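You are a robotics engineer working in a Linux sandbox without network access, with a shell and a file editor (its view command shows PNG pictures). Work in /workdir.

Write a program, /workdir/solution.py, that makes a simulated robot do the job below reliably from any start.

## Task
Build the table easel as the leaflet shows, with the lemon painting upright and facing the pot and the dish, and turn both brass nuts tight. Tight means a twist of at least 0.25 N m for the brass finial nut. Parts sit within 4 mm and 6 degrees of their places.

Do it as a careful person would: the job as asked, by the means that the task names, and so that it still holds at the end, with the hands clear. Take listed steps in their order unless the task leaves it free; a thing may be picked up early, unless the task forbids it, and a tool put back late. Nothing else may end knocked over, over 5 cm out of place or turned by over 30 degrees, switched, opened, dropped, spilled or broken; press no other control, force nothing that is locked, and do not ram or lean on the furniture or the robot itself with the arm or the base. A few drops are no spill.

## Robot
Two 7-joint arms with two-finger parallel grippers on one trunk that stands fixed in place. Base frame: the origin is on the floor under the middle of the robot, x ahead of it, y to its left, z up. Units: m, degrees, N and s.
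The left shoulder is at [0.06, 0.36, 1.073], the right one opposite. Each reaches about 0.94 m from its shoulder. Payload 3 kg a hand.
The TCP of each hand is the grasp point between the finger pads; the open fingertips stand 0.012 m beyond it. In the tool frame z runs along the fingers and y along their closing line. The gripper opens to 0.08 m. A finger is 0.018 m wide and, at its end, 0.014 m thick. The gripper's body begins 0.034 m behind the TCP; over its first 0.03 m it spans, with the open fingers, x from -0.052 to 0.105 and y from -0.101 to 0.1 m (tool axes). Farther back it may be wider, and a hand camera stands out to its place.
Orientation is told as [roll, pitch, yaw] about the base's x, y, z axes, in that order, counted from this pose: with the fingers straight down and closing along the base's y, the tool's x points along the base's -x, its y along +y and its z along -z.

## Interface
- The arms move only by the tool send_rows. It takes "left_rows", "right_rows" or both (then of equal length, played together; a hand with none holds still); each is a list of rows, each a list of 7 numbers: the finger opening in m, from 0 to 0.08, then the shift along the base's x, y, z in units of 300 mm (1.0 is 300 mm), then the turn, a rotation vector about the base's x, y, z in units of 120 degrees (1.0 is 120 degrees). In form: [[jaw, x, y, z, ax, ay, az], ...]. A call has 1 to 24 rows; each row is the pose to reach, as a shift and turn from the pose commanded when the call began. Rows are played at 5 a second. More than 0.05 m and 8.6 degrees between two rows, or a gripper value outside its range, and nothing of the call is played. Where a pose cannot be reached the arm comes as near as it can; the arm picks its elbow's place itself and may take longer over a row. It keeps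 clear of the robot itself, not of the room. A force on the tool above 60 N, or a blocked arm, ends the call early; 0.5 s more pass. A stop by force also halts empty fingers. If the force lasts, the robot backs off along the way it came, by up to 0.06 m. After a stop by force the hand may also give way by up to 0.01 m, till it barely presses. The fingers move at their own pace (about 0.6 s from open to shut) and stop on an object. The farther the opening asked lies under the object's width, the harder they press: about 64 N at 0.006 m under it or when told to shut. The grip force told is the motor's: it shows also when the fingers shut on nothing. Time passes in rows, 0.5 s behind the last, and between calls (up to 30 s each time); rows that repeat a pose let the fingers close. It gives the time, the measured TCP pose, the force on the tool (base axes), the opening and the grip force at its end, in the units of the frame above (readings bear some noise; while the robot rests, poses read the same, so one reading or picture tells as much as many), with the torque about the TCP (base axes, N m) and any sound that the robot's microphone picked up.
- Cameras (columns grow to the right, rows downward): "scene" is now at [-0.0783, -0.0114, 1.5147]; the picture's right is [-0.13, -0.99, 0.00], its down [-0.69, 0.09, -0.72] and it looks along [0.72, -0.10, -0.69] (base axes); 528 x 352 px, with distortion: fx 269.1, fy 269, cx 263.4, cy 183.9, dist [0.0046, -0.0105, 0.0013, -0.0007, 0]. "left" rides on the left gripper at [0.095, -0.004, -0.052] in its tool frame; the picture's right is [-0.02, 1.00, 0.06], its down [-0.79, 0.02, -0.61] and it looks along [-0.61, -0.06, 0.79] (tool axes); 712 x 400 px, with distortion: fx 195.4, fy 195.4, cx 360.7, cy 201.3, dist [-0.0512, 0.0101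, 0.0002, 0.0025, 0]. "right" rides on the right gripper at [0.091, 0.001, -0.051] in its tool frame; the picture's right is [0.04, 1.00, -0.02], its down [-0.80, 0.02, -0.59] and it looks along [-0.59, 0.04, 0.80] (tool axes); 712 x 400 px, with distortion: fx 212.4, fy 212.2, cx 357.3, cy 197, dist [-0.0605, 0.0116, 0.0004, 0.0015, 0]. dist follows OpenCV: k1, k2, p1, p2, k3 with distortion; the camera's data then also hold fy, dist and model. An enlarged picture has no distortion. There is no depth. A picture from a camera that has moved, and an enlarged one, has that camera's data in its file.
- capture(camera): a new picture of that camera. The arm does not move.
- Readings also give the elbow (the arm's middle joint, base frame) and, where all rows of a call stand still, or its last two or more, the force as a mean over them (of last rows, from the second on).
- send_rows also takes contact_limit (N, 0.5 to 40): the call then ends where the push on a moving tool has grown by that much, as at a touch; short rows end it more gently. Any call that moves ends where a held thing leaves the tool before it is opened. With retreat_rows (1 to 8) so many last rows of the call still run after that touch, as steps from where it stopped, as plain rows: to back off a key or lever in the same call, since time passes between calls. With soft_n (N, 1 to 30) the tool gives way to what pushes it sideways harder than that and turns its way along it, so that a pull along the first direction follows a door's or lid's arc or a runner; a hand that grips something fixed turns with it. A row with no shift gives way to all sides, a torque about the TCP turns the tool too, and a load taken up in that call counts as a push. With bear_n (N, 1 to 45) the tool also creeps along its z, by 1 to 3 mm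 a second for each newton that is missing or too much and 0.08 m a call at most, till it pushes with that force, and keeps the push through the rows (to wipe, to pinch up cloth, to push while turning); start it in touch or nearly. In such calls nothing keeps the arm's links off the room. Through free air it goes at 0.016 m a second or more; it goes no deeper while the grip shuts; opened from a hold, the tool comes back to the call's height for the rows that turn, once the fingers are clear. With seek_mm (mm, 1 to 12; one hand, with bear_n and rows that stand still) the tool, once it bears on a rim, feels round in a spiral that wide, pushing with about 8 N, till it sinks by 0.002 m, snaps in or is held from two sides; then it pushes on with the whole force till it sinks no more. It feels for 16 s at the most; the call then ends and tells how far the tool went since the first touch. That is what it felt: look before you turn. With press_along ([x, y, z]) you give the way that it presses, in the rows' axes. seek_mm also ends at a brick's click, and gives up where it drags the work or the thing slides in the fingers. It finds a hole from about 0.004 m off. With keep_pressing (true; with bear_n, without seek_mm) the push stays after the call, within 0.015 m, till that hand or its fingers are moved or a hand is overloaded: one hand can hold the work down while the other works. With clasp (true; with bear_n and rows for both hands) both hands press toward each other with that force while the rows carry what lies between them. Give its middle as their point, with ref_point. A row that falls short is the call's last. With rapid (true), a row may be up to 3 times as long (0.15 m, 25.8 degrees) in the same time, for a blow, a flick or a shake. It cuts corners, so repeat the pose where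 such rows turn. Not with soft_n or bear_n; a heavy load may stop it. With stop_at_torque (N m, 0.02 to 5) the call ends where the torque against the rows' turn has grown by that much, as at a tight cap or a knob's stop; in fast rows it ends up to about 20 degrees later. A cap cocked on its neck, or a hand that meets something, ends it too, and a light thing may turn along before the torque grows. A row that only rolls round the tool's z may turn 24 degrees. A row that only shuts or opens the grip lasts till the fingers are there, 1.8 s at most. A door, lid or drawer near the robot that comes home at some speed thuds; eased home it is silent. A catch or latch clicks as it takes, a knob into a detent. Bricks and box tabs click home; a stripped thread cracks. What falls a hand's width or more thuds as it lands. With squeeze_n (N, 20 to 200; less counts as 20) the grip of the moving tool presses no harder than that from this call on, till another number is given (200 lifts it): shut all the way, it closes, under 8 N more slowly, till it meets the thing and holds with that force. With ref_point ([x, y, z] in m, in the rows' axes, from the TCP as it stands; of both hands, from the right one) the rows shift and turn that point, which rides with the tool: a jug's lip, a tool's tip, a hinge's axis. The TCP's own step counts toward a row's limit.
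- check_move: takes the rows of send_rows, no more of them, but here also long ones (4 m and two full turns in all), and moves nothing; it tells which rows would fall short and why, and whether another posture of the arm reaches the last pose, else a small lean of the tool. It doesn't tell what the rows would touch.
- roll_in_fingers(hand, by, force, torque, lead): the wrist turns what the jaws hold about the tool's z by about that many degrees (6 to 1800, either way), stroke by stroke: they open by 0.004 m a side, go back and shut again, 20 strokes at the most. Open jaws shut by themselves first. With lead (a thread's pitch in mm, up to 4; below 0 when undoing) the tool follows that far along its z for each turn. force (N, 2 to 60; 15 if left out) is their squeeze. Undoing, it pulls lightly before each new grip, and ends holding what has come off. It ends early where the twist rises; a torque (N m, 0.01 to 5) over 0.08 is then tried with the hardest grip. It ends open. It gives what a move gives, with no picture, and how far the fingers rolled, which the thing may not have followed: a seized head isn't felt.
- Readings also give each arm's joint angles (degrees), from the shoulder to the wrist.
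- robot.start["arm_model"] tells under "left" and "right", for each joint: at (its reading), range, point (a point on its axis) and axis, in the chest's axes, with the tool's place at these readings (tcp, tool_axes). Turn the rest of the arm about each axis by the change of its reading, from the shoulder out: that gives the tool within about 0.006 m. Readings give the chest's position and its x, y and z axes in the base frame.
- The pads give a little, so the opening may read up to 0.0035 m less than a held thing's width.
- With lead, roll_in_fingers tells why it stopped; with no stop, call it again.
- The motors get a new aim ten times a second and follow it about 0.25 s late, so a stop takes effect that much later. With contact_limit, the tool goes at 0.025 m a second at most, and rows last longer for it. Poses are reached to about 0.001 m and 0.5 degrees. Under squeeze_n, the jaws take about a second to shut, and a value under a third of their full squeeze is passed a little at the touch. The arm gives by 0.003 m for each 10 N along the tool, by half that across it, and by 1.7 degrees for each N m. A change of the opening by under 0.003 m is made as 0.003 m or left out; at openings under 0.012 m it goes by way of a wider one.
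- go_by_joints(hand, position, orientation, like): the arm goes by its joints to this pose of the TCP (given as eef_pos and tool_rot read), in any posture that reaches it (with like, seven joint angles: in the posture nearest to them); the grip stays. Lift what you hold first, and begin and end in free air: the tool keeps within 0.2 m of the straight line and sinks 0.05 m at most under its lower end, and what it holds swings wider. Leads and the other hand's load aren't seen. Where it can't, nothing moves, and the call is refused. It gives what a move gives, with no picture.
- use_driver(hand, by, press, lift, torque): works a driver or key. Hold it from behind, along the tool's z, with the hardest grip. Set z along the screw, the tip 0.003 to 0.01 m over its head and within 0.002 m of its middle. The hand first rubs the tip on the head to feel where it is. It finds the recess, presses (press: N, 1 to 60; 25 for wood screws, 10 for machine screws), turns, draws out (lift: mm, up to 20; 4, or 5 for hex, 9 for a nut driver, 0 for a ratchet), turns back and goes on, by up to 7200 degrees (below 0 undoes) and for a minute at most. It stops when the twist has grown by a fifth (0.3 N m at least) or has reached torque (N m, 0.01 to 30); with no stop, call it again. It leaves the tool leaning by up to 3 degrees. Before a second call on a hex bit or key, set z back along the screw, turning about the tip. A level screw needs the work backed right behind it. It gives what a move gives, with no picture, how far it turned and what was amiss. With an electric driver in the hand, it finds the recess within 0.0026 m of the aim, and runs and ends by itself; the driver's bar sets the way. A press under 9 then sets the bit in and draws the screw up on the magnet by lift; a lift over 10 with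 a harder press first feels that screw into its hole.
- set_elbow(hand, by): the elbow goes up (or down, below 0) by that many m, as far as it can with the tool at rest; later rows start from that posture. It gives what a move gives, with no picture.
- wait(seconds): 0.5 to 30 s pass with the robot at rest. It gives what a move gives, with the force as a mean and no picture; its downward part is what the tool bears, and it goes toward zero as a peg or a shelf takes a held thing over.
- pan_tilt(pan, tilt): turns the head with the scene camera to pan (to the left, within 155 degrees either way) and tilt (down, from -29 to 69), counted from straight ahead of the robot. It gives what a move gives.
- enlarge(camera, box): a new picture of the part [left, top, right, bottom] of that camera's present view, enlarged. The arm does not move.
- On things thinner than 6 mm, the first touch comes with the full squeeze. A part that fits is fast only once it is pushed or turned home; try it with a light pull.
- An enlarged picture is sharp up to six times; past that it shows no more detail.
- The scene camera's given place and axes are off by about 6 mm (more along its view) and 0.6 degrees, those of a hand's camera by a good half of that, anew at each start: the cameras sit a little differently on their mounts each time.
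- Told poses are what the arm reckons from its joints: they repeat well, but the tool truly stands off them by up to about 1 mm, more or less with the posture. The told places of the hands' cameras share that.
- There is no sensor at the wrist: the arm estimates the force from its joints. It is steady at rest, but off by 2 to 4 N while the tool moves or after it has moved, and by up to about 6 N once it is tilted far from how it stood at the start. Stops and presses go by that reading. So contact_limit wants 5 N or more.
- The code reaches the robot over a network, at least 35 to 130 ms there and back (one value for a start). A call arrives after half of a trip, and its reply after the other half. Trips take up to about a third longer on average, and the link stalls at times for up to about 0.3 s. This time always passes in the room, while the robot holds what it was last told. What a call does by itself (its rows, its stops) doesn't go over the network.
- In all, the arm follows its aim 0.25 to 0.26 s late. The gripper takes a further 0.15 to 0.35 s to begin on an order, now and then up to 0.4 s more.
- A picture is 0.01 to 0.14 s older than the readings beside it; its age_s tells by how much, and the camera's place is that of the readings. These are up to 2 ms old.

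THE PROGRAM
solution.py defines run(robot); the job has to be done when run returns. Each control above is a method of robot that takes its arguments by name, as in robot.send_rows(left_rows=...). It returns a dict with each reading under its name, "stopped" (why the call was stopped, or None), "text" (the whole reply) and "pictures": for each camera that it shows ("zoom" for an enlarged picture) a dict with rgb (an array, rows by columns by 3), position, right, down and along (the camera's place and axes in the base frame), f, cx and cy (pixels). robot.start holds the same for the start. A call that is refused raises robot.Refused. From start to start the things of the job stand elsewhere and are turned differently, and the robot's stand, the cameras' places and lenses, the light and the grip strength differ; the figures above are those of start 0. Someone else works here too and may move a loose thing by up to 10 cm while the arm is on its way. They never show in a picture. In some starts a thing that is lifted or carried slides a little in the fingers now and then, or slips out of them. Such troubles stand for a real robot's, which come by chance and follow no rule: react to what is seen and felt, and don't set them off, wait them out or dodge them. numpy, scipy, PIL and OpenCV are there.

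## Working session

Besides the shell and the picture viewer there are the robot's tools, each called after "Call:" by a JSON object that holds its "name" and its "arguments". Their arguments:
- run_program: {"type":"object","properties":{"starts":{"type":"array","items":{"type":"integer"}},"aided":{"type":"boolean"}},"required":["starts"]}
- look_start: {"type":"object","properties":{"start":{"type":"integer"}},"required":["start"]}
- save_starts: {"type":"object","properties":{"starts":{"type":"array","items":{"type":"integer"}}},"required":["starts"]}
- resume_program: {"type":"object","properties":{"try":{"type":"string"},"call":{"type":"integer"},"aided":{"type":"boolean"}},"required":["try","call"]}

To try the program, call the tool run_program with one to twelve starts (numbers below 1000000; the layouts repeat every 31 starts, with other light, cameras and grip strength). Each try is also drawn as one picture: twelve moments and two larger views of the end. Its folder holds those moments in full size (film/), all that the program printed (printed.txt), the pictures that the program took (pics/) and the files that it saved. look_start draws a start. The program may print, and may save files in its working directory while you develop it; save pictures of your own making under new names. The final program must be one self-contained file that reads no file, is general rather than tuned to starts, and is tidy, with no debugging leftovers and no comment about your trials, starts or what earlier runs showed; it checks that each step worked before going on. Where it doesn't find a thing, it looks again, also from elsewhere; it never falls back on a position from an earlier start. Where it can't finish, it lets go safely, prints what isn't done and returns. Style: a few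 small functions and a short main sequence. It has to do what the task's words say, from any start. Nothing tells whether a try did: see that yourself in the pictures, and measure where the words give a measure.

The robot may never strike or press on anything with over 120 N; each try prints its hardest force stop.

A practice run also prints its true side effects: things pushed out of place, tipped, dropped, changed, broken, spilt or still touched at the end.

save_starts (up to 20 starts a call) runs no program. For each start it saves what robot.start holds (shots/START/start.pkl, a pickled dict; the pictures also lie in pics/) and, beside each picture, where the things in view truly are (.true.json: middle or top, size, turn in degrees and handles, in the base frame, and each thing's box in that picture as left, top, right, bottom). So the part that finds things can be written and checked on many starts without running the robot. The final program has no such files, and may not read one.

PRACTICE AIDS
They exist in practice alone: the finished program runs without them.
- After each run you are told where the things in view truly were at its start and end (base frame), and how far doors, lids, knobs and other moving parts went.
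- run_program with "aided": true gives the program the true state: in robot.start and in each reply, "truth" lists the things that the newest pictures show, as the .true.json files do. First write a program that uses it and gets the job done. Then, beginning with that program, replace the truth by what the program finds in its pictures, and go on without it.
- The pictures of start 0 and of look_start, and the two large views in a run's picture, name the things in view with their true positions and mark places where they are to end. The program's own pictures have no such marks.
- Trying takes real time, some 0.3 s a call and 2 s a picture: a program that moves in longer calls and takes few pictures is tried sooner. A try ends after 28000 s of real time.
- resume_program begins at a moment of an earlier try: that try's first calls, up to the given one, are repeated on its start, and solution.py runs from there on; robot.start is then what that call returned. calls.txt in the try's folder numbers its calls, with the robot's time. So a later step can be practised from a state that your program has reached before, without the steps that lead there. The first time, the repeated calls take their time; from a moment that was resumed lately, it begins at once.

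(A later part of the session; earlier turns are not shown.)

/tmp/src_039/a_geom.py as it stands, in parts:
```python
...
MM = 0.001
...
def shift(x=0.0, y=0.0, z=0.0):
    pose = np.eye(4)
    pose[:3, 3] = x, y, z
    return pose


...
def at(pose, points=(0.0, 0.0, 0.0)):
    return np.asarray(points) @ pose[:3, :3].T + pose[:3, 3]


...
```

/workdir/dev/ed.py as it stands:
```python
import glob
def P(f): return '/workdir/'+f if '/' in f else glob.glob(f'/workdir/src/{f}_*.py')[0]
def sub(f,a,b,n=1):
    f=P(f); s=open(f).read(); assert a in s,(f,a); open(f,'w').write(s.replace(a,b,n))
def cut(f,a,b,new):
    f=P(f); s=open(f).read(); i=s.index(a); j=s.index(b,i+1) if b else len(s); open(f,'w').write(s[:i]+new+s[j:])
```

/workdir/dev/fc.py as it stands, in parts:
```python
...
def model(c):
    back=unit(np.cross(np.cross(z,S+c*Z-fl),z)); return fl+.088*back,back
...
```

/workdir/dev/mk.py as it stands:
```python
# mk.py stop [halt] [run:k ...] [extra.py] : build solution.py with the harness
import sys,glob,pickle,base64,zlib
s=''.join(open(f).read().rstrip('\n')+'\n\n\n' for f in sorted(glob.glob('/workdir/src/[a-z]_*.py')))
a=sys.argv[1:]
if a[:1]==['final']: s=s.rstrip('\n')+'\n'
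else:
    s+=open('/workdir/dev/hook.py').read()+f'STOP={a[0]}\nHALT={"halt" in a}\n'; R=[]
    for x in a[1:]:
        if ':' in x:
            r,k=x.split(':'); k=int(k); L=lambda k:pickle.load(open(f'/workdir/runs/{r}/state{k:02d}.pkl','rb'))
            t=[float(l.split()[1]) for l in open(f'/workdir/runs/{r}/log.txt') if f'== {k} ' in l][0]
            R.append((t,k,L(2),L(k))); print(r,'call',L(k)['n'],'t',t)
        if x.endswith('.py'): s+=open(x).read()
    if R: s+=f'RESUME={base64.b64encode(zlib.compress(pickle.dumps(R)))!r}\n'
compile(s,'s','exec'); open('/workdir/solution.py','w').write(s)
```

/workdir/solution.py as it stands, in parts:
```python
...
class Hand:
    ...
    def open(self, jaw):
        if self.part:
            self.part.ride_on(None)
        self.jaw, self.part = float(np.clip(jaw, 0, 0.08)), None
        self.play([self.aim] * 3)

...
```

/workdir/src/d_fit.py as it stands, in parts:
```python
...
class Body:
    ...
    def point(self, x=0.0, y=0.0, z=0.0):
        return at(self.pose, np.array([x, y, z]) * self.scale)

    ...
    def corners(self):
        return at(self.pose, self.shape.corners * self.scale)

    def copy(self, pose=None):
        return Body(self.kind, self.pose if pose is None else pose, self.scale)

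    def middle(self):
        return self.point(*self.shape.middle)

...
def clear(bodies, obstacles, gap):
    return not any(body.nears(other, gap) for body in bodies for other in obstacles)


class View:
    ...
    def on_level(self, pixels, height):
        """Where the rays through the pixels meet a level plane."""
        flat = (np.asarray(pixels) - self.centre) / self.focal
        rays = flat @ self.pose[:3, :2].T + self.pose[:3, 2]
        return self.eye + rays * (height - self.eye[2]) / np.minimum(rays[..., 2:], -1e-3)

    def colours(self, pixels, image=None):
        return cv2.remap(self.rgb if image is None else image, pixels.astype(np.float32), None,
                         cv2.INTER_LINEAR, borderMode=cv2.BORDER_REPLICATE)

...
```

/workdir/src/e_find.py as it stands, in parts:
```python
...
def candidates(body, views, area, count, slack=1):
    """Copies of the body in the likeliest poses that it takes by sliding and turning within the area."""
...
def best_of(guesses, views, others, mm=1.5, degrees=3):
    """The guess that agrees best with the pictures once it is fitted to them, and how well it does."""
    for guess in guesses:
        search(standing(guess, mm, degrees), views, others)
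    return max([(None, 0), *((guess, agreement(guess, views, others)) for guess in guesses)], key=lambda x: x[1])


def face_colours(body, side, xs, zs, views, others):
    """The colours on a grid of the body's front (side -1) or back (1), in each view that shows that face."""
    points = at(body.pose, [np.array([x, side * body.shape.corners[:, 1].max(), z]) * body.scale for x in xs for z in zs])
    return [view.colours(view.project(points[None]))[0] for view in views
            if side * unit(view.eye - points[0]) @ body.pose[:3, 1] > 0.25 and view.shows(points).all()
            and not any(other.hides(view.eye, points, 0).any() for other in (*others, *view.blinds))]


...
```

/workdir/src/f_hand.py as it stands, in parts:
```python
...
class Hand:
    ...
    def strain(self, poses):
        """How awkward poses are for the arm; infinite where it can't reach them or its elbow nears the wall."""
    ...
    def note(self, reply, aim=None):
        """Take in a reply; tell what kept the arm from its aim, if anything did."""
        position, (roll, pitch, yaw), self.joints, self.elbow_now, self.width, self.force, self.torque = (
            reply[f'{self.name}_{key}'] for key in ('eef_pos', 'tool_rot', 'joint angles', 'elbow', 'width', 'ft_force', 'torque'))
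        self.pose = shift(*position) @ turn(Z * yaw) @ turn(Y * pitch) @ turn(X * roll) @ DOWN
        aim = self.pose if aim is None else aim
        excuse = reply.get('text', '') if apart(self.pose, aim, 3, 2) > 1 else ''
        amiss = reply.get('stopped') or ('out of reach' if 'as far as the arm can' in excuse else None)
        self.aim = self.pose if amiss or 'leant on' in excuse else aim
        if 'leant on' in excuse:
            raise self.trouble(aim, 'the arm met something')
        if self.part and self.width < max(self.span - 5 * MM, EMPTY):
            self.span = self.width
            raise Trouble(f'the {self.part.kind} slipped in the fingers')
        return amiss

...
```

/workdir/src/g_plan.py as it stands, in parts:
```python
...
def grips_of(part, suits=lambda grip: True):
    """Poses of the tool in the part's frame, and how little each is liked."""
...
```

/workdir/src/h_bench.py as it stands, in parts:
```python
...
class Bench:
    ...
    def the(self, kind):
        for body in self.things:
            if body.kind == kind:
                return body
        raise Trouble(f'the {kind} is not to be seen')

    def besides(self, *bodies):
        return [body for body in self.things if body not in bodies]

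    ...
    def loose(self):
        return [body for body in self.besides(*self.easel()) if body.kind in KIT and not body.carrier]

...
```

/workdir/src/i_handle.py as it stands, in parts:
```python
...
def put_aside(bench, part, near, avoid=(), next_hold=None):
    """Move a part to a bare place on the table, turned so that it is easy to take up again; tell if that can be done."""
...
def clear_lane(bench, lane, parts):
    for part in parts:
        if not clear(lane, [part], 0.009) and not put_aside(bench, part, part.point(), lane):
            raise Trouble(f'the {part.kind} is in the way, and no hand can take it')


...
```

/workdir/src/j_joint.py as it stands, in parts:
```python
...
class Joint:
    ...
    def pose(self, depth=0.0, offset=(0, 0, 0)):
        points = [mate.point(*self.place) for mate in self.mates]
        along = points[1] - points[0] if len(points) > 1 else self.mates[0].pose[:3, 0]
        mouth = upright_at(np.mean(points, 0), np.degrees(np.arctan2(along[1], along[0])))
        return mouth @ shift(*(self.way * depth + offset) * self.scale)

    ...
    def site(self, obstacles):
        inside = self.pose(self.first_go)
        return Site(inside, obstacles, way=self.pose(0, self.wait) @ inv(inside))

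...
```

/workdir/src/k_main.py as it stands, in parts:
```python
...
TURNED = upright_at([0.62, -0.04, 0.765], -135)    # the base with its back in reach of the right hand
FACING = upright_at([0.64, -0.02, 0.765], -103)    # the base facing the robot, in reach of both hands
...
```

```bash
cd /workdir/dev; python mk.py final; wc ../solution.py; python -m pyflakes ../solution.py 2>&1 | head; awk 'length>120{n++} length>130{m++} END{print n,m}' ../solution.py; python - <<'EOF'
import ast,re,collections
s=open('/workdir/solution.py').read(); t=ast.parse(s)
names=collections.Counter(re.findall(r'\w+',s))
for n in ast.walk(t):
    if isinstance(n,(ast.FunctionDef,ast.ClassDef)) and names[n.name]<2: print('unused',n.name)
    if isinstance(n,ast.Name) and isinstance(n.ctx,ast.Store) and names[n.id]<2: print('unused',n.id)
    if isinstance(n,ast.FunctionDef) and n.end_lineno-n.lineno>24: print('long',n.name,n.end_lineno-n.lineno)
EOF
cat s1.py | head -50; nproc; ls ../shots | wc -l; cat ../src/d_fit.py
```

```text
 1909 11576 91766 ../solution.py
python3.13: No module named pyflakes
23 4
long refine 29
long route 25
unused run
unused on_level
from lib import *
NAME={'base':'easel base','upright':'easel upright','brace':'easel brace','peg':'ledge peg','ledge':'easel ledge','painting':'lemon painting','clamp':'dark clamp bar','rail':'easel head rail','pot':'blue water pot','dish':'white paint dish','nut':'brass finial nut'}
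class Cam:
    def __init__(s,n): s.name=n; s.mount=np.eye(4)
def load(run):
    C={n:Cam(n) for n in ('scene','left','right')}
    vs=[View(loadpic(f),C[n]) for f,n in zip(zooms(run),['scene']*2+['left']*2+['right']*2+['left']*2+['right']*2)]
    f=f'/workdir/runs/{run}/blinds.pkl'
    if os.path.exists(f):
        for v,bl in zip(vs,pickle.load(open(f,'rb'))): v.blinds=[Body(k,p,MM) for k,p in bl]
    return vs
def truth(run):
    T={}
    for tr in pickle.load(open(f'/workdir/runs/{run}/truth.pkl','rb')):
        for t in tr or []:
            l=T.setdefault(t['name'],[])
            if not any(o['centre']==t['centre'] for o in l): l.append(t)
    return T
def compare(B,T,vs):
    out=[]
    for b in B.things:
        if b.kind in('leaflet','stand','table'): continue
        a=agreement(b,vs,B.things); s=f'{b.kind[:2]}{a*100:.0f}/{agreement(b,vs[:2],B.things)*100:.0f}'
        if NAME.get(b.kind) in T:
            t=min(T[NAME[b.kind]],key=lambda t:np.linalg.norm(b.middle()-t['centre'])); d=np.linalg.norm((b.middle()-t['centre']))*1000
            e=min(abs(wrap(yaw_of(b.pose)+x-t['yaw'])) for x in ALIKE[b.kind]) if b.kind not in('pot','dish','nut') else 0
            if d>3 or e>3: s+=f'[{d:.0f}mm {e:.0f}d]'
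        out.append(s)
    return ' '.join(out)
def offline(s):
    import lib
    run=os.path.basename(glob.glob(f'/workdir/runs/01[13]*start{s}')[0]); vs=load(run); T=truth(run)
    B=Bench.__new__(Bench); B.things,B.missing,B.fitted,B.level,B.scale=[],list(KIT),{},.74,.965e-3
    B.head=vs[0].camera; B.hands=[type('H',(),{'camera':vs[i].camera}) for i in (2,4)]; B.look_round=lambda:[vs]
    lib.touch_table=lambda b:T['easel base'][0]['foot_top_z'][0]
    survey(B); return B,T,vs
if __name__=='__main__':
  for s in sys.argv[1:]:
    t0=time.time(); B,T,vs=offline(s)
    print(s,round(time.time()-t0),round(B.scale*210/T['easel base'][0]['size'][0],3),compare(B,T,vs),B.missing)
2
51
# ---------------------------------------------------------------- fitting models to pictures

VIEW_SPREAD = np.repeat([0.4 * MM, 0.06], 3)
SCALE_SPREAD = 0.04


class Body:
    """A part: its model, the size of a model's mm, its pose on what carries it, and how far it may be off."""

    def __init__(self, kind, pose, scale):
        self.kind, self.shape, self.scale = kind, SHAPES[kind], scale
        self.carrier, self.offset = None, pose
        self.pivot, self.spread = pose[:3, 3], np.zeros((6, 6))

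    @property
    def pose(self):
        return self.carrier.pose @ self.offset if self.carrier else self.offset

    @pose.setter
    def pose(self, pose):
        self.offset = inv(self.carrier.pose) @ pose if self.carrier else pose

    @property
    def toppled(self):
        return tilt_of(self.pose) > 45

    def ride_on(self, carrier):
        self.carrier, self.pose = carrier, self.pose

    def doubt(self, mm, degrees, pivot=None, axes=None):
        """Set the spread of the pose, along and about the axes (the part's own, if none are given)."""
        axes = (self.pose if axes is None else axes)[:3, :3]
        self.pivot = at(self.pose) if pivot is None else pivot
        self.spread = np.zeros((6, 6))
        self.spread[:3, :3] = axes * np.asarray(mm) * MM
        self.spread[3:, 3:] = axes * np.asarray(degrees)
        return self

    def frame(self, x=0.0, y=0.0, z=0.0):
        """The pose of a point of the model."""
        return self.pose @ shift(x * self.scale, y * self.scale, z * self.scale)

    def point(self, x=0.0, y=0.0, z=0.0):
        return at(self.pose, np.array([x, y, z]) * self.scale)

    def local(self, points):
        return (points - self.pose[:3, 3]) @ self.pose[:3, :3] / self.scale

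    def corners(self):
        return at(self.pose, self.shape.corners * self.scale)

    def copy(self, pose=None):
        return Body(self.kind, self.pose if pose is None else pose, self.scale)

    def middle(self):
        return self.point(*self.shape.middle)

    def clearance(self, other):
        """About how far the other body's edges keep outside this one."""
        relative = inv(self.pose) @ other.pose
        points = at(relative, other.shape.wire * other.scale).T / self.scale
        return self.scale * min((normals @ points - offsets[:, None]).max(0).min()
                                for normals, offsets in self.shape.solids)

    def nears(self, other, gap):
        distance = np.linalg.norm(self.middle() - other.middle())
        return (distance < self.shape.radius * self.scale + other.shape.radius * other.scale + gap
                and (other.clearance(self) < gap or self.clearance(other) < gap))

    def hides(self, eye, points, margin):
        """Which points lie behind this body, grown by the margin (mm)."""
        start = self.local(eye)
        rays = self.local(points) - start
        hidden = np.zeros(len(points), bool)
        for normals, offsets in self.shape.solids:
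            rate = normals @ rays.T + 1e-9
            reach = (offsets + margin - normals @ start)[:, None] / rate
            enter = np.where(rate < 0, reach, 0).max(0)
            leave = np.where(rate >= 0, reach, 1).min(0)
            hidden |= enter < np.minimum(leave, 1)
        return hidden

    def outline(self, view, others=()):
        """The edges of this body, and of all that rides on it."""
        group = [self, *(other for other in others if other.carrier is self)]
        return tuple(map(np.concatenate, zip(*(body.edges_in(view, others) for body in group))))

    def edges_in(self, view, others):
        """The edge points that a view shows: place, pixel, pixel normal and pixels moved per m."""
        points, tangent, normal1, normal2, bevel, smooth = np.split(self.shape.edges, [3, 6, 9, 12, 13], 1)
        sight = unit(self.local(view.eye) - points)
        facing = np.c_[(sight * normal1).sum(1), (sight * normal2).sum(1)]
        rim = (facing.max(1) > 0) & (facing.min(1) <= 0)
        seen = np.where(smooth[:, 0] > 0, rim, rim | (facing.min(1) > 0.12))
        both = normal1 + normal2
        out = unit(np.cross(tangent, sight))
        out = np.where(rim[:, None], out * np.sign((out * both).sum(1, keepdims=True)), unit(both))
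        points = points + bevel * (out - both / (1 + (normal1 * normal2).sum(1, keepdims=True)))
        points, tangent = at(self.pose, points[seen] * self.scale), tangent[seen] @ self.pose[:3, :3].T
        keep = view.shows(points) & ~self.hides(view.eye, points, -0.6)
        for other in (*others, *view.blinds):
            if other is not self and keep.any():
                keep[keep] = ~other.hides(view.eye, points[keep], 0.4)
        _, spaced = np.unique(view.project(points[keep]) // 4 @ [1, 1000], return_index=True)
        points, tangent = points[keep][spaced], tangent[keep][spaced]
        pixels = view.project(points)
        rates = np.stack([view.project(points + axis * 1e-5) - pixels for axis in (X, Y, Z)], 2) * 1e5
        normals = unit(np.einsum('nij,nj->ni', rates, tangent))[:, ::-1] * [1, -1]
        return points, pixels, normals, np.einsum('ni,nij->nj', normals, rates)


def clear(bodies, obstacles, gap):
    return not any(body.nears(other, gap) for body in bodies for other in obstacles)


class View:
    """An undistorted picture, with the camera's pose and the arms that stand in it."""

    def __init__(self, picture, camera, blinds=()):
        self.camera, self.blinds = camera, blinds
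        self.rgb = cv2.GaussianBlur(np.asarray(picture['rgb'], np.float32), (0, 0), 0.7)
        self.focal, self.centre = picture['f'], np.array([picture['cx'], picture['cy']])
        self.size = np.array(self.rgb.shape[1::-1])
        self.told = shift(*picture['position'])
        self.told[:3, :3] = np.c_[picture['right'], picture['down'], picture['along']]
        self.pose = self.told @ camera.mount

    @property
    def eye(self):
        return self.pose[:3, 3]

    def error(self):
        return step_to(np.eye(4), inv(self.told @ self.camera.mount) @ self.pose)

    def project(self, points):
        local = (points - self.eye) @ self.pose[:3, :3]
        return local[..., :2] / np.maximum(local[..., 2:], 1e-3) * self.focal + self.centre

    def shows(self, points, border=3):
        pixels = self.project(points)
        return ((pixels > border) & (pixels < self.size - 1 - border)).all(-1)

    def on_level(self, pixels, height):
        """Where the rays through the pixels meet a level plane."""
        flat = (np.asarray(pixels) - self.centre) / self.focal
        rays = flat @ self.pose[:3, :2].T + self.pose[:3, 2]
        return self.eye + rays * (height - self.eye[2]) / np.minimum(rays[..., 2:], -1e-3)

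    def colours(self, pixels, image=None):
        return cv2.remap(self.rgb if image is None else image, pixels.astype(np.float32), None,
                         cv2.INTER_LINEAR, borderMode=cv2.BORDER_REPLICATE)

    def contrast(self, pixels, normals, radius):
        """The strength (0 to 1) of edges at each pixel's distance along the normals."""
        line = pixels[:, None] + normals[:, None] * np.arange(-radius - 1, radius + 2)[:, None]
        tangents = (normals[:, ::-1] * [1, -1])[:, None]
        strip = np.array([self.colours(line + tangents * k) for k in (-2, -1, 0, 1, 2)])
        gain = 0.5 / np.sqrt(cv2.blur(strip[2], (21, 1), borderType=cv2.BORDER_REPLICATE)[:, 1:-1] + 10)
        changes = gain * np.array([(strip[:, :, 2:] - strip[:, :, :-2]).mean(0), (strip[3:] - strip[:2]).sum(0)[:, 1:-1] / 3])
        across, along = np.linalg.norm(changes - 0.5 * changes.mean(3, keepdims=True), axis=3)
        return across / (across + 0.35) * np.clip(1 - 4 * (along / (across + 0.05)) ** 2, 0, 1)


def motion_rates(points, rates, pivot):
    """Pixels moved per m of shift and per degree of turn about the pivot."""
    return np.c_[rates, np.radians(np.cross(points - pivot, rates))]


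def search(body, views, others=(), leeway=1):
    """Move the body to where, within its doubt, its outline lies on the strongest edges."""
    tables, spread = [], body.spread * leeway
    for view in views:
        points, pixels, normals, rates = body.outline(view, others)
        if len(points):
            rates = motion_rates(points, rates, body.pivot) @ spread
            radius = int(np.clip(3 * np.linalg.norm(rates, axis=1).max(), 6, 120))
            tables.append((rates, view.contrast(pixels, normals, radius) ** 2, radius))
    if not tables:
        return
    stacked = np.vstack([rates for rates, _, _ in tables])
    _, gains, directions = np.linalg.svd(np.vstack([stacked / np.sqrt(len(stacked)), np.eye(6)]), False)
    random = np.random.default_rng(0)
    steps = np.vstack([np.zeros(6), random.normal(size=(1500, 6))])
    for blur in np.geomspace(max(gains[0] / 5, 1.5), 1, 6):
        scores = -0.002 * (steps ** 2).sum(1)
        for rates, table, radius in tables:
            table = cv2.GaussianBlur(cv2.dilate(table, np.ones((1, int(blur) | 1))), (0, 1), blur * 0.7)
            index = np.clip(np.rint(steps @ rates.T).astype(int) + radius, 0, 2 * radius)
            scores += table[np.arange(len(table)), index].sum(1) / len(stacked)
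        best = steps[np.argsort(-scores)[:30]]
        jitter = random.normal(size=(600, 6)) * np.minimum(0.6 * blur / gains, 0.5) @ directions
        steps = np.vstack([best, np.repeat(best, 20, axis=0) + jitter])
    body.pose = moved(body.pose, spread @ best[0], body.pivot)


def match(body, view, others, radius):
    """For each point of the outline: how many pixels off the nearest clear edge lies, and its strength."""
    points, pixels, normals, rates = body.outline(view, others)
    if not len(points):
        return points, rates, np.zeros(0), np.zeros(0)
    table = view.contrast(pixels, normals, radius + 1)
    before, here, after = table[:, :-2], table[:, 1:-1], table[:, 2:]
    offsets = np.arange(-radius, radius + 1)
    peaks = here * (here >= before) * (here > after)
    best = np.arange(len(points)), (peaks * np.exp(-(offsets / radius) ** 2)).argmax(1)
    fraction = (after - before)[best] / np.maximum(2 * (2 * here - before - after)[best], 1e-6)
    return points, rates, offsets[best[1]] + np.clip(fraction, -0.5, 0.5), peaks[best]


def agreement(body, views, others=()):
    """The share of the body's outline that lies on edges in the pictures."""
    found = [match(body, view, others, 3) for view in views]
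    hits = np.concatenate([(np.abs(offset) < 1.6) * np.clip(strength * 5 - 0.6, 0, 1)
                           for _, _, offset, strength in found])
    return hits.sum() / max(len(hits), 20)


def refine(bodies, views, others=(), calibrate=False, radii=(6, 4, 3, 3, 2)):
    """Least squares on the bodies' poses and the views' small errors; to calibrate, on mounts and scale too."""
    cameras = list(dict.fromkeys(view.camera for view in views)) if calibrate else []
    blocks = {key: slice(6 * i, 6 * i + 6) for i, key in enumerate([*bodies, *views, *cameras])}
    total = np.zeros(6 * len(blocks) + 1)
    for view in views:
        total[blocks[view]] = view.error() / VIEW_SPREAD
    for radius in radii:
        normal, right = np.eye(len(total)), -total
        for body, view in itertools.product(bodies, views):
            points, rates, offset, strength = match(body, view, {*bodies, *others}, radius)
            rows = np.zeros((len(points), len(total)))
            rows[:, blocks[body]] = motion_rates(points, rates, body.pivot) @ body.spread
            own = -motion_rates(points, rates, view.eye) @ np.kron(np.eye(2), view.pose[:3, :3])
            rows[:, blocks[view]] = own * VIEW_SPREAD
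            if calibrate:
                rows[:, blocks[view.camera]] = own @ view.camera.spread
                rows[:, -1] = ((points - at(body.pose)) * rates).sum(1) * SCALE_SPREAD
            weight = strength ** 2 / (1 + (offset / (0.3 * radius)) ** 2) ** 2
            normal, right = normal + rows.T * weight @ rows, right + rows.T @ (weight * offset)
        step = np.linalg.solve(normal, right)
        total = total + step
        for body in bodies:
            body.pose = moved(body.pose, body.spread @ step[blocks[body]], body.pivot)
            body.scale *= 1 + step[-1] * SCALE_SPREAD
        for view in views:
            change = view.camera.spread @ step[blocks[view.camera]] if calibrate else 0
            view.pose = view.pose @ moved(np.eye(4), step[blocks[view]] * VIEW_SPREAD + change)
        for camera in cameras:
            camera.mount = camera.mount @ moved(np.eye(4), camera.spread @ step[blocks[camera]])


def register(view, body):
    """Correct the pose of a view by how far off, within its doubt, a body of known pose seems in it."""
    known = body.pose
    search(body, [view])
    refine([body], [view])
    view.pose, body.pose = known @ inv(body.pose) @ view.pose, known
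```

```bash
cd /workdir/dev; cat > e.py <<'EOF'
from ed import *
cut('d','    def on_level(','    def colours(','')
EOF
python e.py; awk 'length>120{print FILENAME":"FNR": "$0}' ../src/*.py
```

```text
../src/d_fit.py:153:         changes = gain * np.array([(strip[:, :, 2:] - strip[:, :, :-2]).mean(0), (strip[3:] - strip[:2]).sum(0)[:, 1:-1] / 3])
../src/e_find.py:65:     points = at(body.pose, [np.array([x, side * body.shape.corners[:, 1].max(), z]) * body.scale for x in xs for z in zs])
../src/e_find.py:75:         lines = [np.log(colours.sum(1) + 30) for side in (-1, 1) for colours in face_colours(turned, side, [0], levels, views, others)]
../src/f_hand.py:134:             reply[f'{self.name}_{key}'] for key in ('eef_pos', 'tool_rot', 'joint angles', 'elbow', 'width', 'ft_force', 'torque'))
../src/g_plan.py:58:                 and clear(arm[3:], self.obstacles, 0.008 + 3 * room) and clear(arm, hand.other.at_home, ARM_GAP + 2 * room)
../src/g_plan.py:66:     costs = np.array([[dislike + tight + hand.strain(first.poses[0] @ grips) + hand.strain(second.poses[:, None] @ grips)
../src/h_bench.py:115:             yield candidates(model.copy(shift(0, 0, shelf[:, 2].max() - bench.level) @ model.pose), views, shelf[:, :2], 20)
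../src/h_bench.py:121:     return clear([body], solid, -2 * MM) and all(np.linalg.norm(body.middle() - other.middle()) > 0.015 for other in solid)
../src/h_bench.py:130:             best = max(best, best_of(list(itertools.islice(possible, 8)), views, bench.things), key=lambda each: each[1])
../src/i_handle.py:13:     """Fit the bodies to the views within their doubts; where that fits poorly, by one camera first or farther afield."""
../src/i_handle.py:136:     """A hold in which a part that lies at the site can be stood up there, or a bar rolled to the brink of falling flat."""
../src/i_handle.py:146:     """Move a part to a bare place on the table, turned so that it is easy to take up again; tell if that can be done."""
../src/i_handle.py:192:     ends = [(np.linalg.norm([2 * x, y, 0.003 * angle]), moved(goal, np.array([x, y, 0, 0, 0, angle]))) for x, y, angle in offsets]
../src/i_handle.py:251:             clear_lane(bench, [rack.copy(pull @ rack.pose)], [body for body in bench.loose() if body not in (rack, *inside)])
../src/j_joint.py:22: DITHER = np.array([(0, 0), (0, 0.6), (0, -0.6), (0, 0), (0.6, 0), (-0.6, 0), (0.7, 0.7), (-0.7, -0.7), (0.7, -0.7), (-0.7, 0.7)])
../src/j_joint.py:35:             body for (its_kind, its_side), body in sorted(bench.fitted.items()) if its_kind == mate and side in (0, its_side)]
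../src/j_joint.py:88:         parts = sorted((body for body in bench.loose() if body.kind == joint.kind), key=lambda body: (body.toppled, body.point()[0]))
../src/j_joint.py:108:     """Lift a part in a grip in which it can be set in; where there is none, or only an awkward one, stand it elsewhere first."""
../src/j_joint.py:111:         hold_at = {part: partial(best_hold, joint.hands, part, grips_of(part, joint.suits), joint.site(bench.besides(part)),
../src/j_joint.py:118:         if not any(put_aside(bench, part, at(joint.pose()), next_hold=hold_at[part]) for part in parts) and np.isinf(limit):
../src/j_joint.py:344:     """Grip a seated nut at this heading and turn it till the twist is ample or the pads slip; tell the greatest twist."""
../src/k_main.py:23:     """After a mishap: let go of the easel and draw back, whichever hand can first, and stand what is carried on the table."""
../src/k_main.py:55:         stances = (TURNED, partial(brace_strain, bench.hands[1])), (FACING, facing_strain), (bench.the('base').pose, lambda stance: 0)
```

```bash
cd /workdir/dev; cat > e.py <<'EOF'
from ed import *
sub('d',"""        changes = gain * np.array([(strip[:, :, 2:] - strip[:, :, :-2]).mean(0), (strip[3:] - strip[:2]).sum(0)[:, 1:-1] / 3])
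""","""        changes = gain * np.array([(strip[:, :, 2:] - strip[:, :, :-2]).mean(0),
                                   (strip[3:] - strip[:2]).sum(0)[:, 1:-1] / 3])
""")
sub('e',"""    points = at(body.pose, [np.array([x, side * body.shape.corners[:, 1].max(), z]) * body.scale for x in xs for z in zs])
""","""    points = np.array([body.point(x, side * body.shape.corners[:, 1].max(), z) for x in xs for z in zs])
""")
sub('e',"""for side in (-1, 1) for colours in face_colours(turned,""","""for side in (-1, 1)
                 for colours in face_colours(turned,""")
sub('f',"""        position, (roll, pitch, yaw), self.joints, self.elbow_now, self.width, self.force, self.torque = (
            reply[f'{self.name}_{key}'] for key in ('eef_pos', 'tool_rot', 'joint angles', 'elbow', 'width', 'ft_force', 'torque'))
""","""        keys = 'eef_pos', 'tool_rot', 'joint angles', 'elbow', 'width', 'ft_force', 'torque'
        position, (roll, pitch, yaw), self.joints, self.elbow_now, self.width, self.force, self.torque = (
            reply[f'{self.name}_{key}'] for key in keys)
""")
sub('g',"""0.008 + 3 * room) and clear(arm, hand.other""","""0.008 + 3 * room)
                and clear(arm, hand.other""")
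sub('g',"""    costs = np.array([[dislike + tight + hand.strain(first.poses[0] @ grips) + hand.strain(second.poses[:, None] @ grips)
                       for hand in hands] for tight in (0, 1.5)])
""","""    strains = [hand.strain(first.poses[0] @ grips) + hand.strain(second.poses[:, None] @ grips) for hand in hands]
    costs = np.array([dislike + tight + strains for tight in (0, 1.5)])
""")
sub('h',"""            yield candidates(model.copy(shift(0, 0, shelf[:, 2].max() - bench.level) @ model.pose), views, shelf[:, :2], 20)
""","""            raised = model.copy(shift(0, 0, shelf[:, 2].max() - bench.level) @ model.pose)
            yield candidates(raised, views, shelf[:, :2], 20)
""")
sub('h',"""    return clear([body], solid, -2 * MM) and all(np.linalg.norm(body.middle() - other.middle()) > 0.015 for other in solid)
""","""    return (clear([body], solid, -2 * MM)
            and all(np.linalg.norm(body.middle() - other.middle()) > 0.015 for other in solid))
""")
sub('h',"""            best = max(best, best_of(list(itertools.islice(possible, 8)), views, bench.things), key=lambda each: each[1])
""","""            rival = best_of(list(itertools.islice(possible, 8)), views, bench.things)
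            best = max(best, rival, key=lambda each: each[1])
""")
sub('i',"Fit the bodies to the views within their doubts; where that fits poorly, by one camera first or farther afield.","Fit the bodies to the views within their doubts; if that fits poorly, by one camera first or farther afield.")
sub('i',"A hold in which a part that lies at the site can be stood up there, or a bar rolled to the brink of falling flat.","A hold in which a part that lies at the site can be stood up there, or a bar on its side be tipped over.")
sub('i',"Move a part to a bare place on the table, turned so that it is easy to take up again; tell if that can be done.","Move a part to a bare place, turned so that it is easy to take up again; tell if that can be done.")
sub('i',"""np.array([x, y, 0, 0, 0, angle]))) for x, y, angle in offsets]""","""np.array([x, y, 0, 0, 0, angle])))
            for x, y, angle in offsets]""")
sub('i',"""            clear_lane(bench, [rack.copy(pull @ rack.pose)], [body for body in bench.loose() if body not in (rack, *inside)])
""","""            outside = [body for body in bench.loose() if body not in (rack, *inside)]
            clear_lane(bench, [rack.copy(pull @ rack.pose)], outside)
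""")
sub('j',"(0.6, 0), (-0.6, 0), (0.7, 0.7),","(0.6, 0), (-0.6, 0),\n                   (0.7, 0.7),")
sub('j',"""            body for (its_kind, its_side), body in sorted(bench.fitted.items()) if its_kind == mate and side in (0, its_side)]
""","""            body for (its_kind, its_side), body in sorted(bench.fitted.items())
            if its_kind == mate and side in (0, its_side)]
""")
sub('j',"""        parts = sorted((body for body in bench.loose() if body.kind == joint.kind), key=lambda body: (body.toppled, body.point()[0]))
""","""        parts = [body for body in bench.loose() if body.kind == joint.kind]
        parts.sort(key=lambda part: (part.toppled, part.point()[0]))
""")
sub('j',"Lift a part in a grip in which it can be set in; where there is none, or only an awkward one, stand it elsewhere first.","Lift a part in a grip in which it can be set in; where there is no easy one, stand it elsewhere first.")
sub('j',"""grips_of(part, joint.suits), joint.site(bench.besides(part)),
                                 limit=limit)""","""grips_of(part, joint.suits),
                                 joint.site(bench.besides(part)), limit=limit)""")
sub('j',"""        if not any(put_aside(bench, part, at(joint.pose()), next_hold=hold_at[part]) for part in parts) and np.isinf(limit):
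""","""        shifted = any(put_aside(bench, part, at(joint.pose()), next_hold=hold_at[part]) for part in parts)
        if not shifted and np.isinf(limit):
""")
sub('j',"Grip a seated nut at this heading and turn it till the twist is ample or the pads slip; tell the greatest twist.","Grip a seated nut at this heading and turn it till the twist is ample or the pads slip; tell its peak.")
sub('k',"After a mishap: let go of the easel and draw back, whichever hand can first, and stand what is carried on the table.","Let go of the easel and draw back, whichever hand can first, and stand what is carried on the table.")
sub('k',"""        stances = (TURNED, partial(brace_strain, bench.hands[1])), (FACING, facing_strain), (bench.the('base').pose, lambda stance: 0)
""","""        as_found = bench.the('base').pose, lambda stance: 0
        stances = (TURNED, partial(brace_strain, bench.hands[1])), (FACING, facing_strain), as_found
""")
EOF
python e.py; awk 'length>120{print FILENAME":"FNR": "$0}' ../src/*.py; python mk.py 99; cat lib.py | head -20; (OMP_NUM_THREADS=1 nohup python dry.py $(seq 0 30) > /tmp/dryA.txt 2>&1 &); sleep 200; cat /tmp/dryA.txt | cut -c1-300
```

```text
import glob,json,sys,os,pickle,time
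sys.path.insert(0,'/workdir/dev')
from sheet import sheet
from truth import things
for f in sorted(glob.glob('/workdir/src/[a-z]_*.py')): exec(compile(open(f).read(),f,'exec'))
np.set_printoptions(precision=2,suppress=True,linewidth=170)
def loadpic(f):
    p=json.load(open(f[:-4]+'.json')); p['rgb']=cv2.imread(f)[:,:,::-1]; return p
def zooms(run): return sorted(glob.glob(f'/workdir/runs/{run}/pics/*zoom.png'),key=lambda f:int(os.path.basename(f).split('_')[0]))
def draw(view,bodies,others=(),k=1):
    im=np.clip(view.rgb[:,:,::-1],0,255).astype(np.uint8).copy()
    if k!=1: im=cv2.resize(im,None,fx=k,fy=k,interpolation=cv2.INTER_CUBIC)
    for j,b in enumerate(bodies):
        _,px,n,_=b.outline(view,[*bodies,*others])
        for p in px: cv2.circle(im,tuple(np.rint(((p+.5)*k-.5)*8).astype(int)),9,[(0,255,0),(255,0,255),(255,255,0),(0,0,255)][j%4],-1,cv2.LINE_AA,3)
    return im if view.camera.name=='scene' else im[::-1,::-1].copy()
def TT(s):
    T={}
    for t in things(s%31): T.setdefault(t['name'],[]).append(t)
    return T
0 88s 1368 Rpe0 Rnu0 Lba10 [0.62 -0.06 -143] Rup15 Rup25 Rbr5 Rbr25 Rbr10 Rbr30 Lba0 [0.64 -0.02 -103] Rpe0 Rpe40 Lup5 Rpe0 Lpe40 Rup5 Lle25 Lle10 Rle52 Lpa0z73x-15 Lba5 Lcl20 Lra5 Rnu0 Lnu0 Rcl48 Rnu0 Lcl48 Rba5 [0.78 -0.08 -114] Rdi5 Rpo5
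1 52s 1216 Rpe0 Rnu0 Lba0 [0.62 -0.06 -143] Rup0 Rup5 Rbr10 Rbr20 Rbr0 Rbr30 Lnu0 Lba0 [0.64 -0.02 -103] Rpe30 Lup15 !gr-upright@set_in/<lambda>/advance/feel !gr-upright@fit/push_home/let_go/open Rpe0 Lpe35 Rup10 Lle10 Rle52 Lpa0z73x-15 Lcl25 Lra0 Lnu0 Rcl48 Rnu0 Lcl48 Lba5 [0.74 0.01 -101] Rdi25 Rp
2 51s 1153 Rpe0 Lba0 [0.62 -0.06 -143] Rup25 Rup25 Rbr5 Rbr20 Rbr5 Rbr30 Lba0 [0.64 -0.02 -103] Rpe35 !gr-upright@hold_down/lend_hand/close_in/feel Lup10 !gr-upright@attempt/fit/let_go/open Rpe0 !pe8 Lpe40 Rup5 Lle10 Rle52 Lpa10z73x-0 Lcl10 Lra0 Lnu0 Rcl48 Rnu0 Lcl48 Lba10 [0.70 0.01 -89] Rdi5 Rpo5
```

```bash
cd /workdir/dev; pgrep -af dry.py; cat dsum.sh; ./dsum.sh /tmp/dryA.txt | cut -c1-200; ls ../runs | tail -3
```

```text
#!/bin/bash
awk '{s=$1" "$2" "$3; n=0; for(i=4;i<=NF;i++){ if($i ~ /^[LR][a-z][a-z][0-9]/) n++; if($i ~ /!|FAIL|noobs/ && $i !~ /gr-upright|advance.feel|let_go.open/) s=s" "$i}; print s, "n"n}' $1 | tr '\n' ';'; grep FAIL $1 | sed -E 's/![^ ]*//g; s/array|[0-9]{9,}//g; s/ +/ /g' | cut -c1-600
0 88s 1368 n31;1 52s 1216 n28;2 51s 1153 !pe8 n26;3 76s 1273 n30;4 48s 1166 n27;5 82s 1223 n27;6 98s 1308 n31;7 68s 1249 !pe7 n29;8 53s 1170 n27;
062_start272
063_start284
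064_start284
```

```bash
cd /workdir/dev; while pgrep -f "dry.py 0" >/dev/null; do sleep 10; done; ./dsum.sh /tmp/dryA.txt; df -h /workdir | tail -1; du -sh /workdir/runs
```

```text
Still running in the background as job /tmp/bash_jobs.1000/1c770a161398 (pid 16461).
```

```bash
cat /tmp/bash_jobs.1000/1c770a161398/stdout
```

```text
0 88s 1368 n31;1 52s 1216 n28;2 51s 1153 !pe8 n26;3 76s 1273 n30;4 48s 1166 n27;5 82s 1223 n27;6 98s 1308 n31;7 68s 1249 !pe7 n29;8 53s 1170 n27;9 56s 1181 n28;10 66s 1334 !pull n33;11 88s 1178 n27;12 62s 1255 !gr-peg@lift0/lift/move/follow n30;13 75s 1234 n28;14 86s 1259 n29;15 51s 1113 n25;16 78s 1319 !pe7 n32;17 55s 1204 n27;18 51s 1225 n28;19 102s 1260 n31;20 46s 1199 !pe7 n27;21 67s 1298 n29;22 44s 1083 n24;23 49s 1186 n27;24 78s 1337 n32;25 57s 1288 !pull !br8 n29;26 65s 1349 !di9 n31;27 57s 1295 !pe7 n30;28 40s 1268 n29;29 60s 1157 !br7 n26;30 64s 1138 n26;/dev/vda        252G  9.3G   72G  12% /
7.2G	/workdir/runs
```

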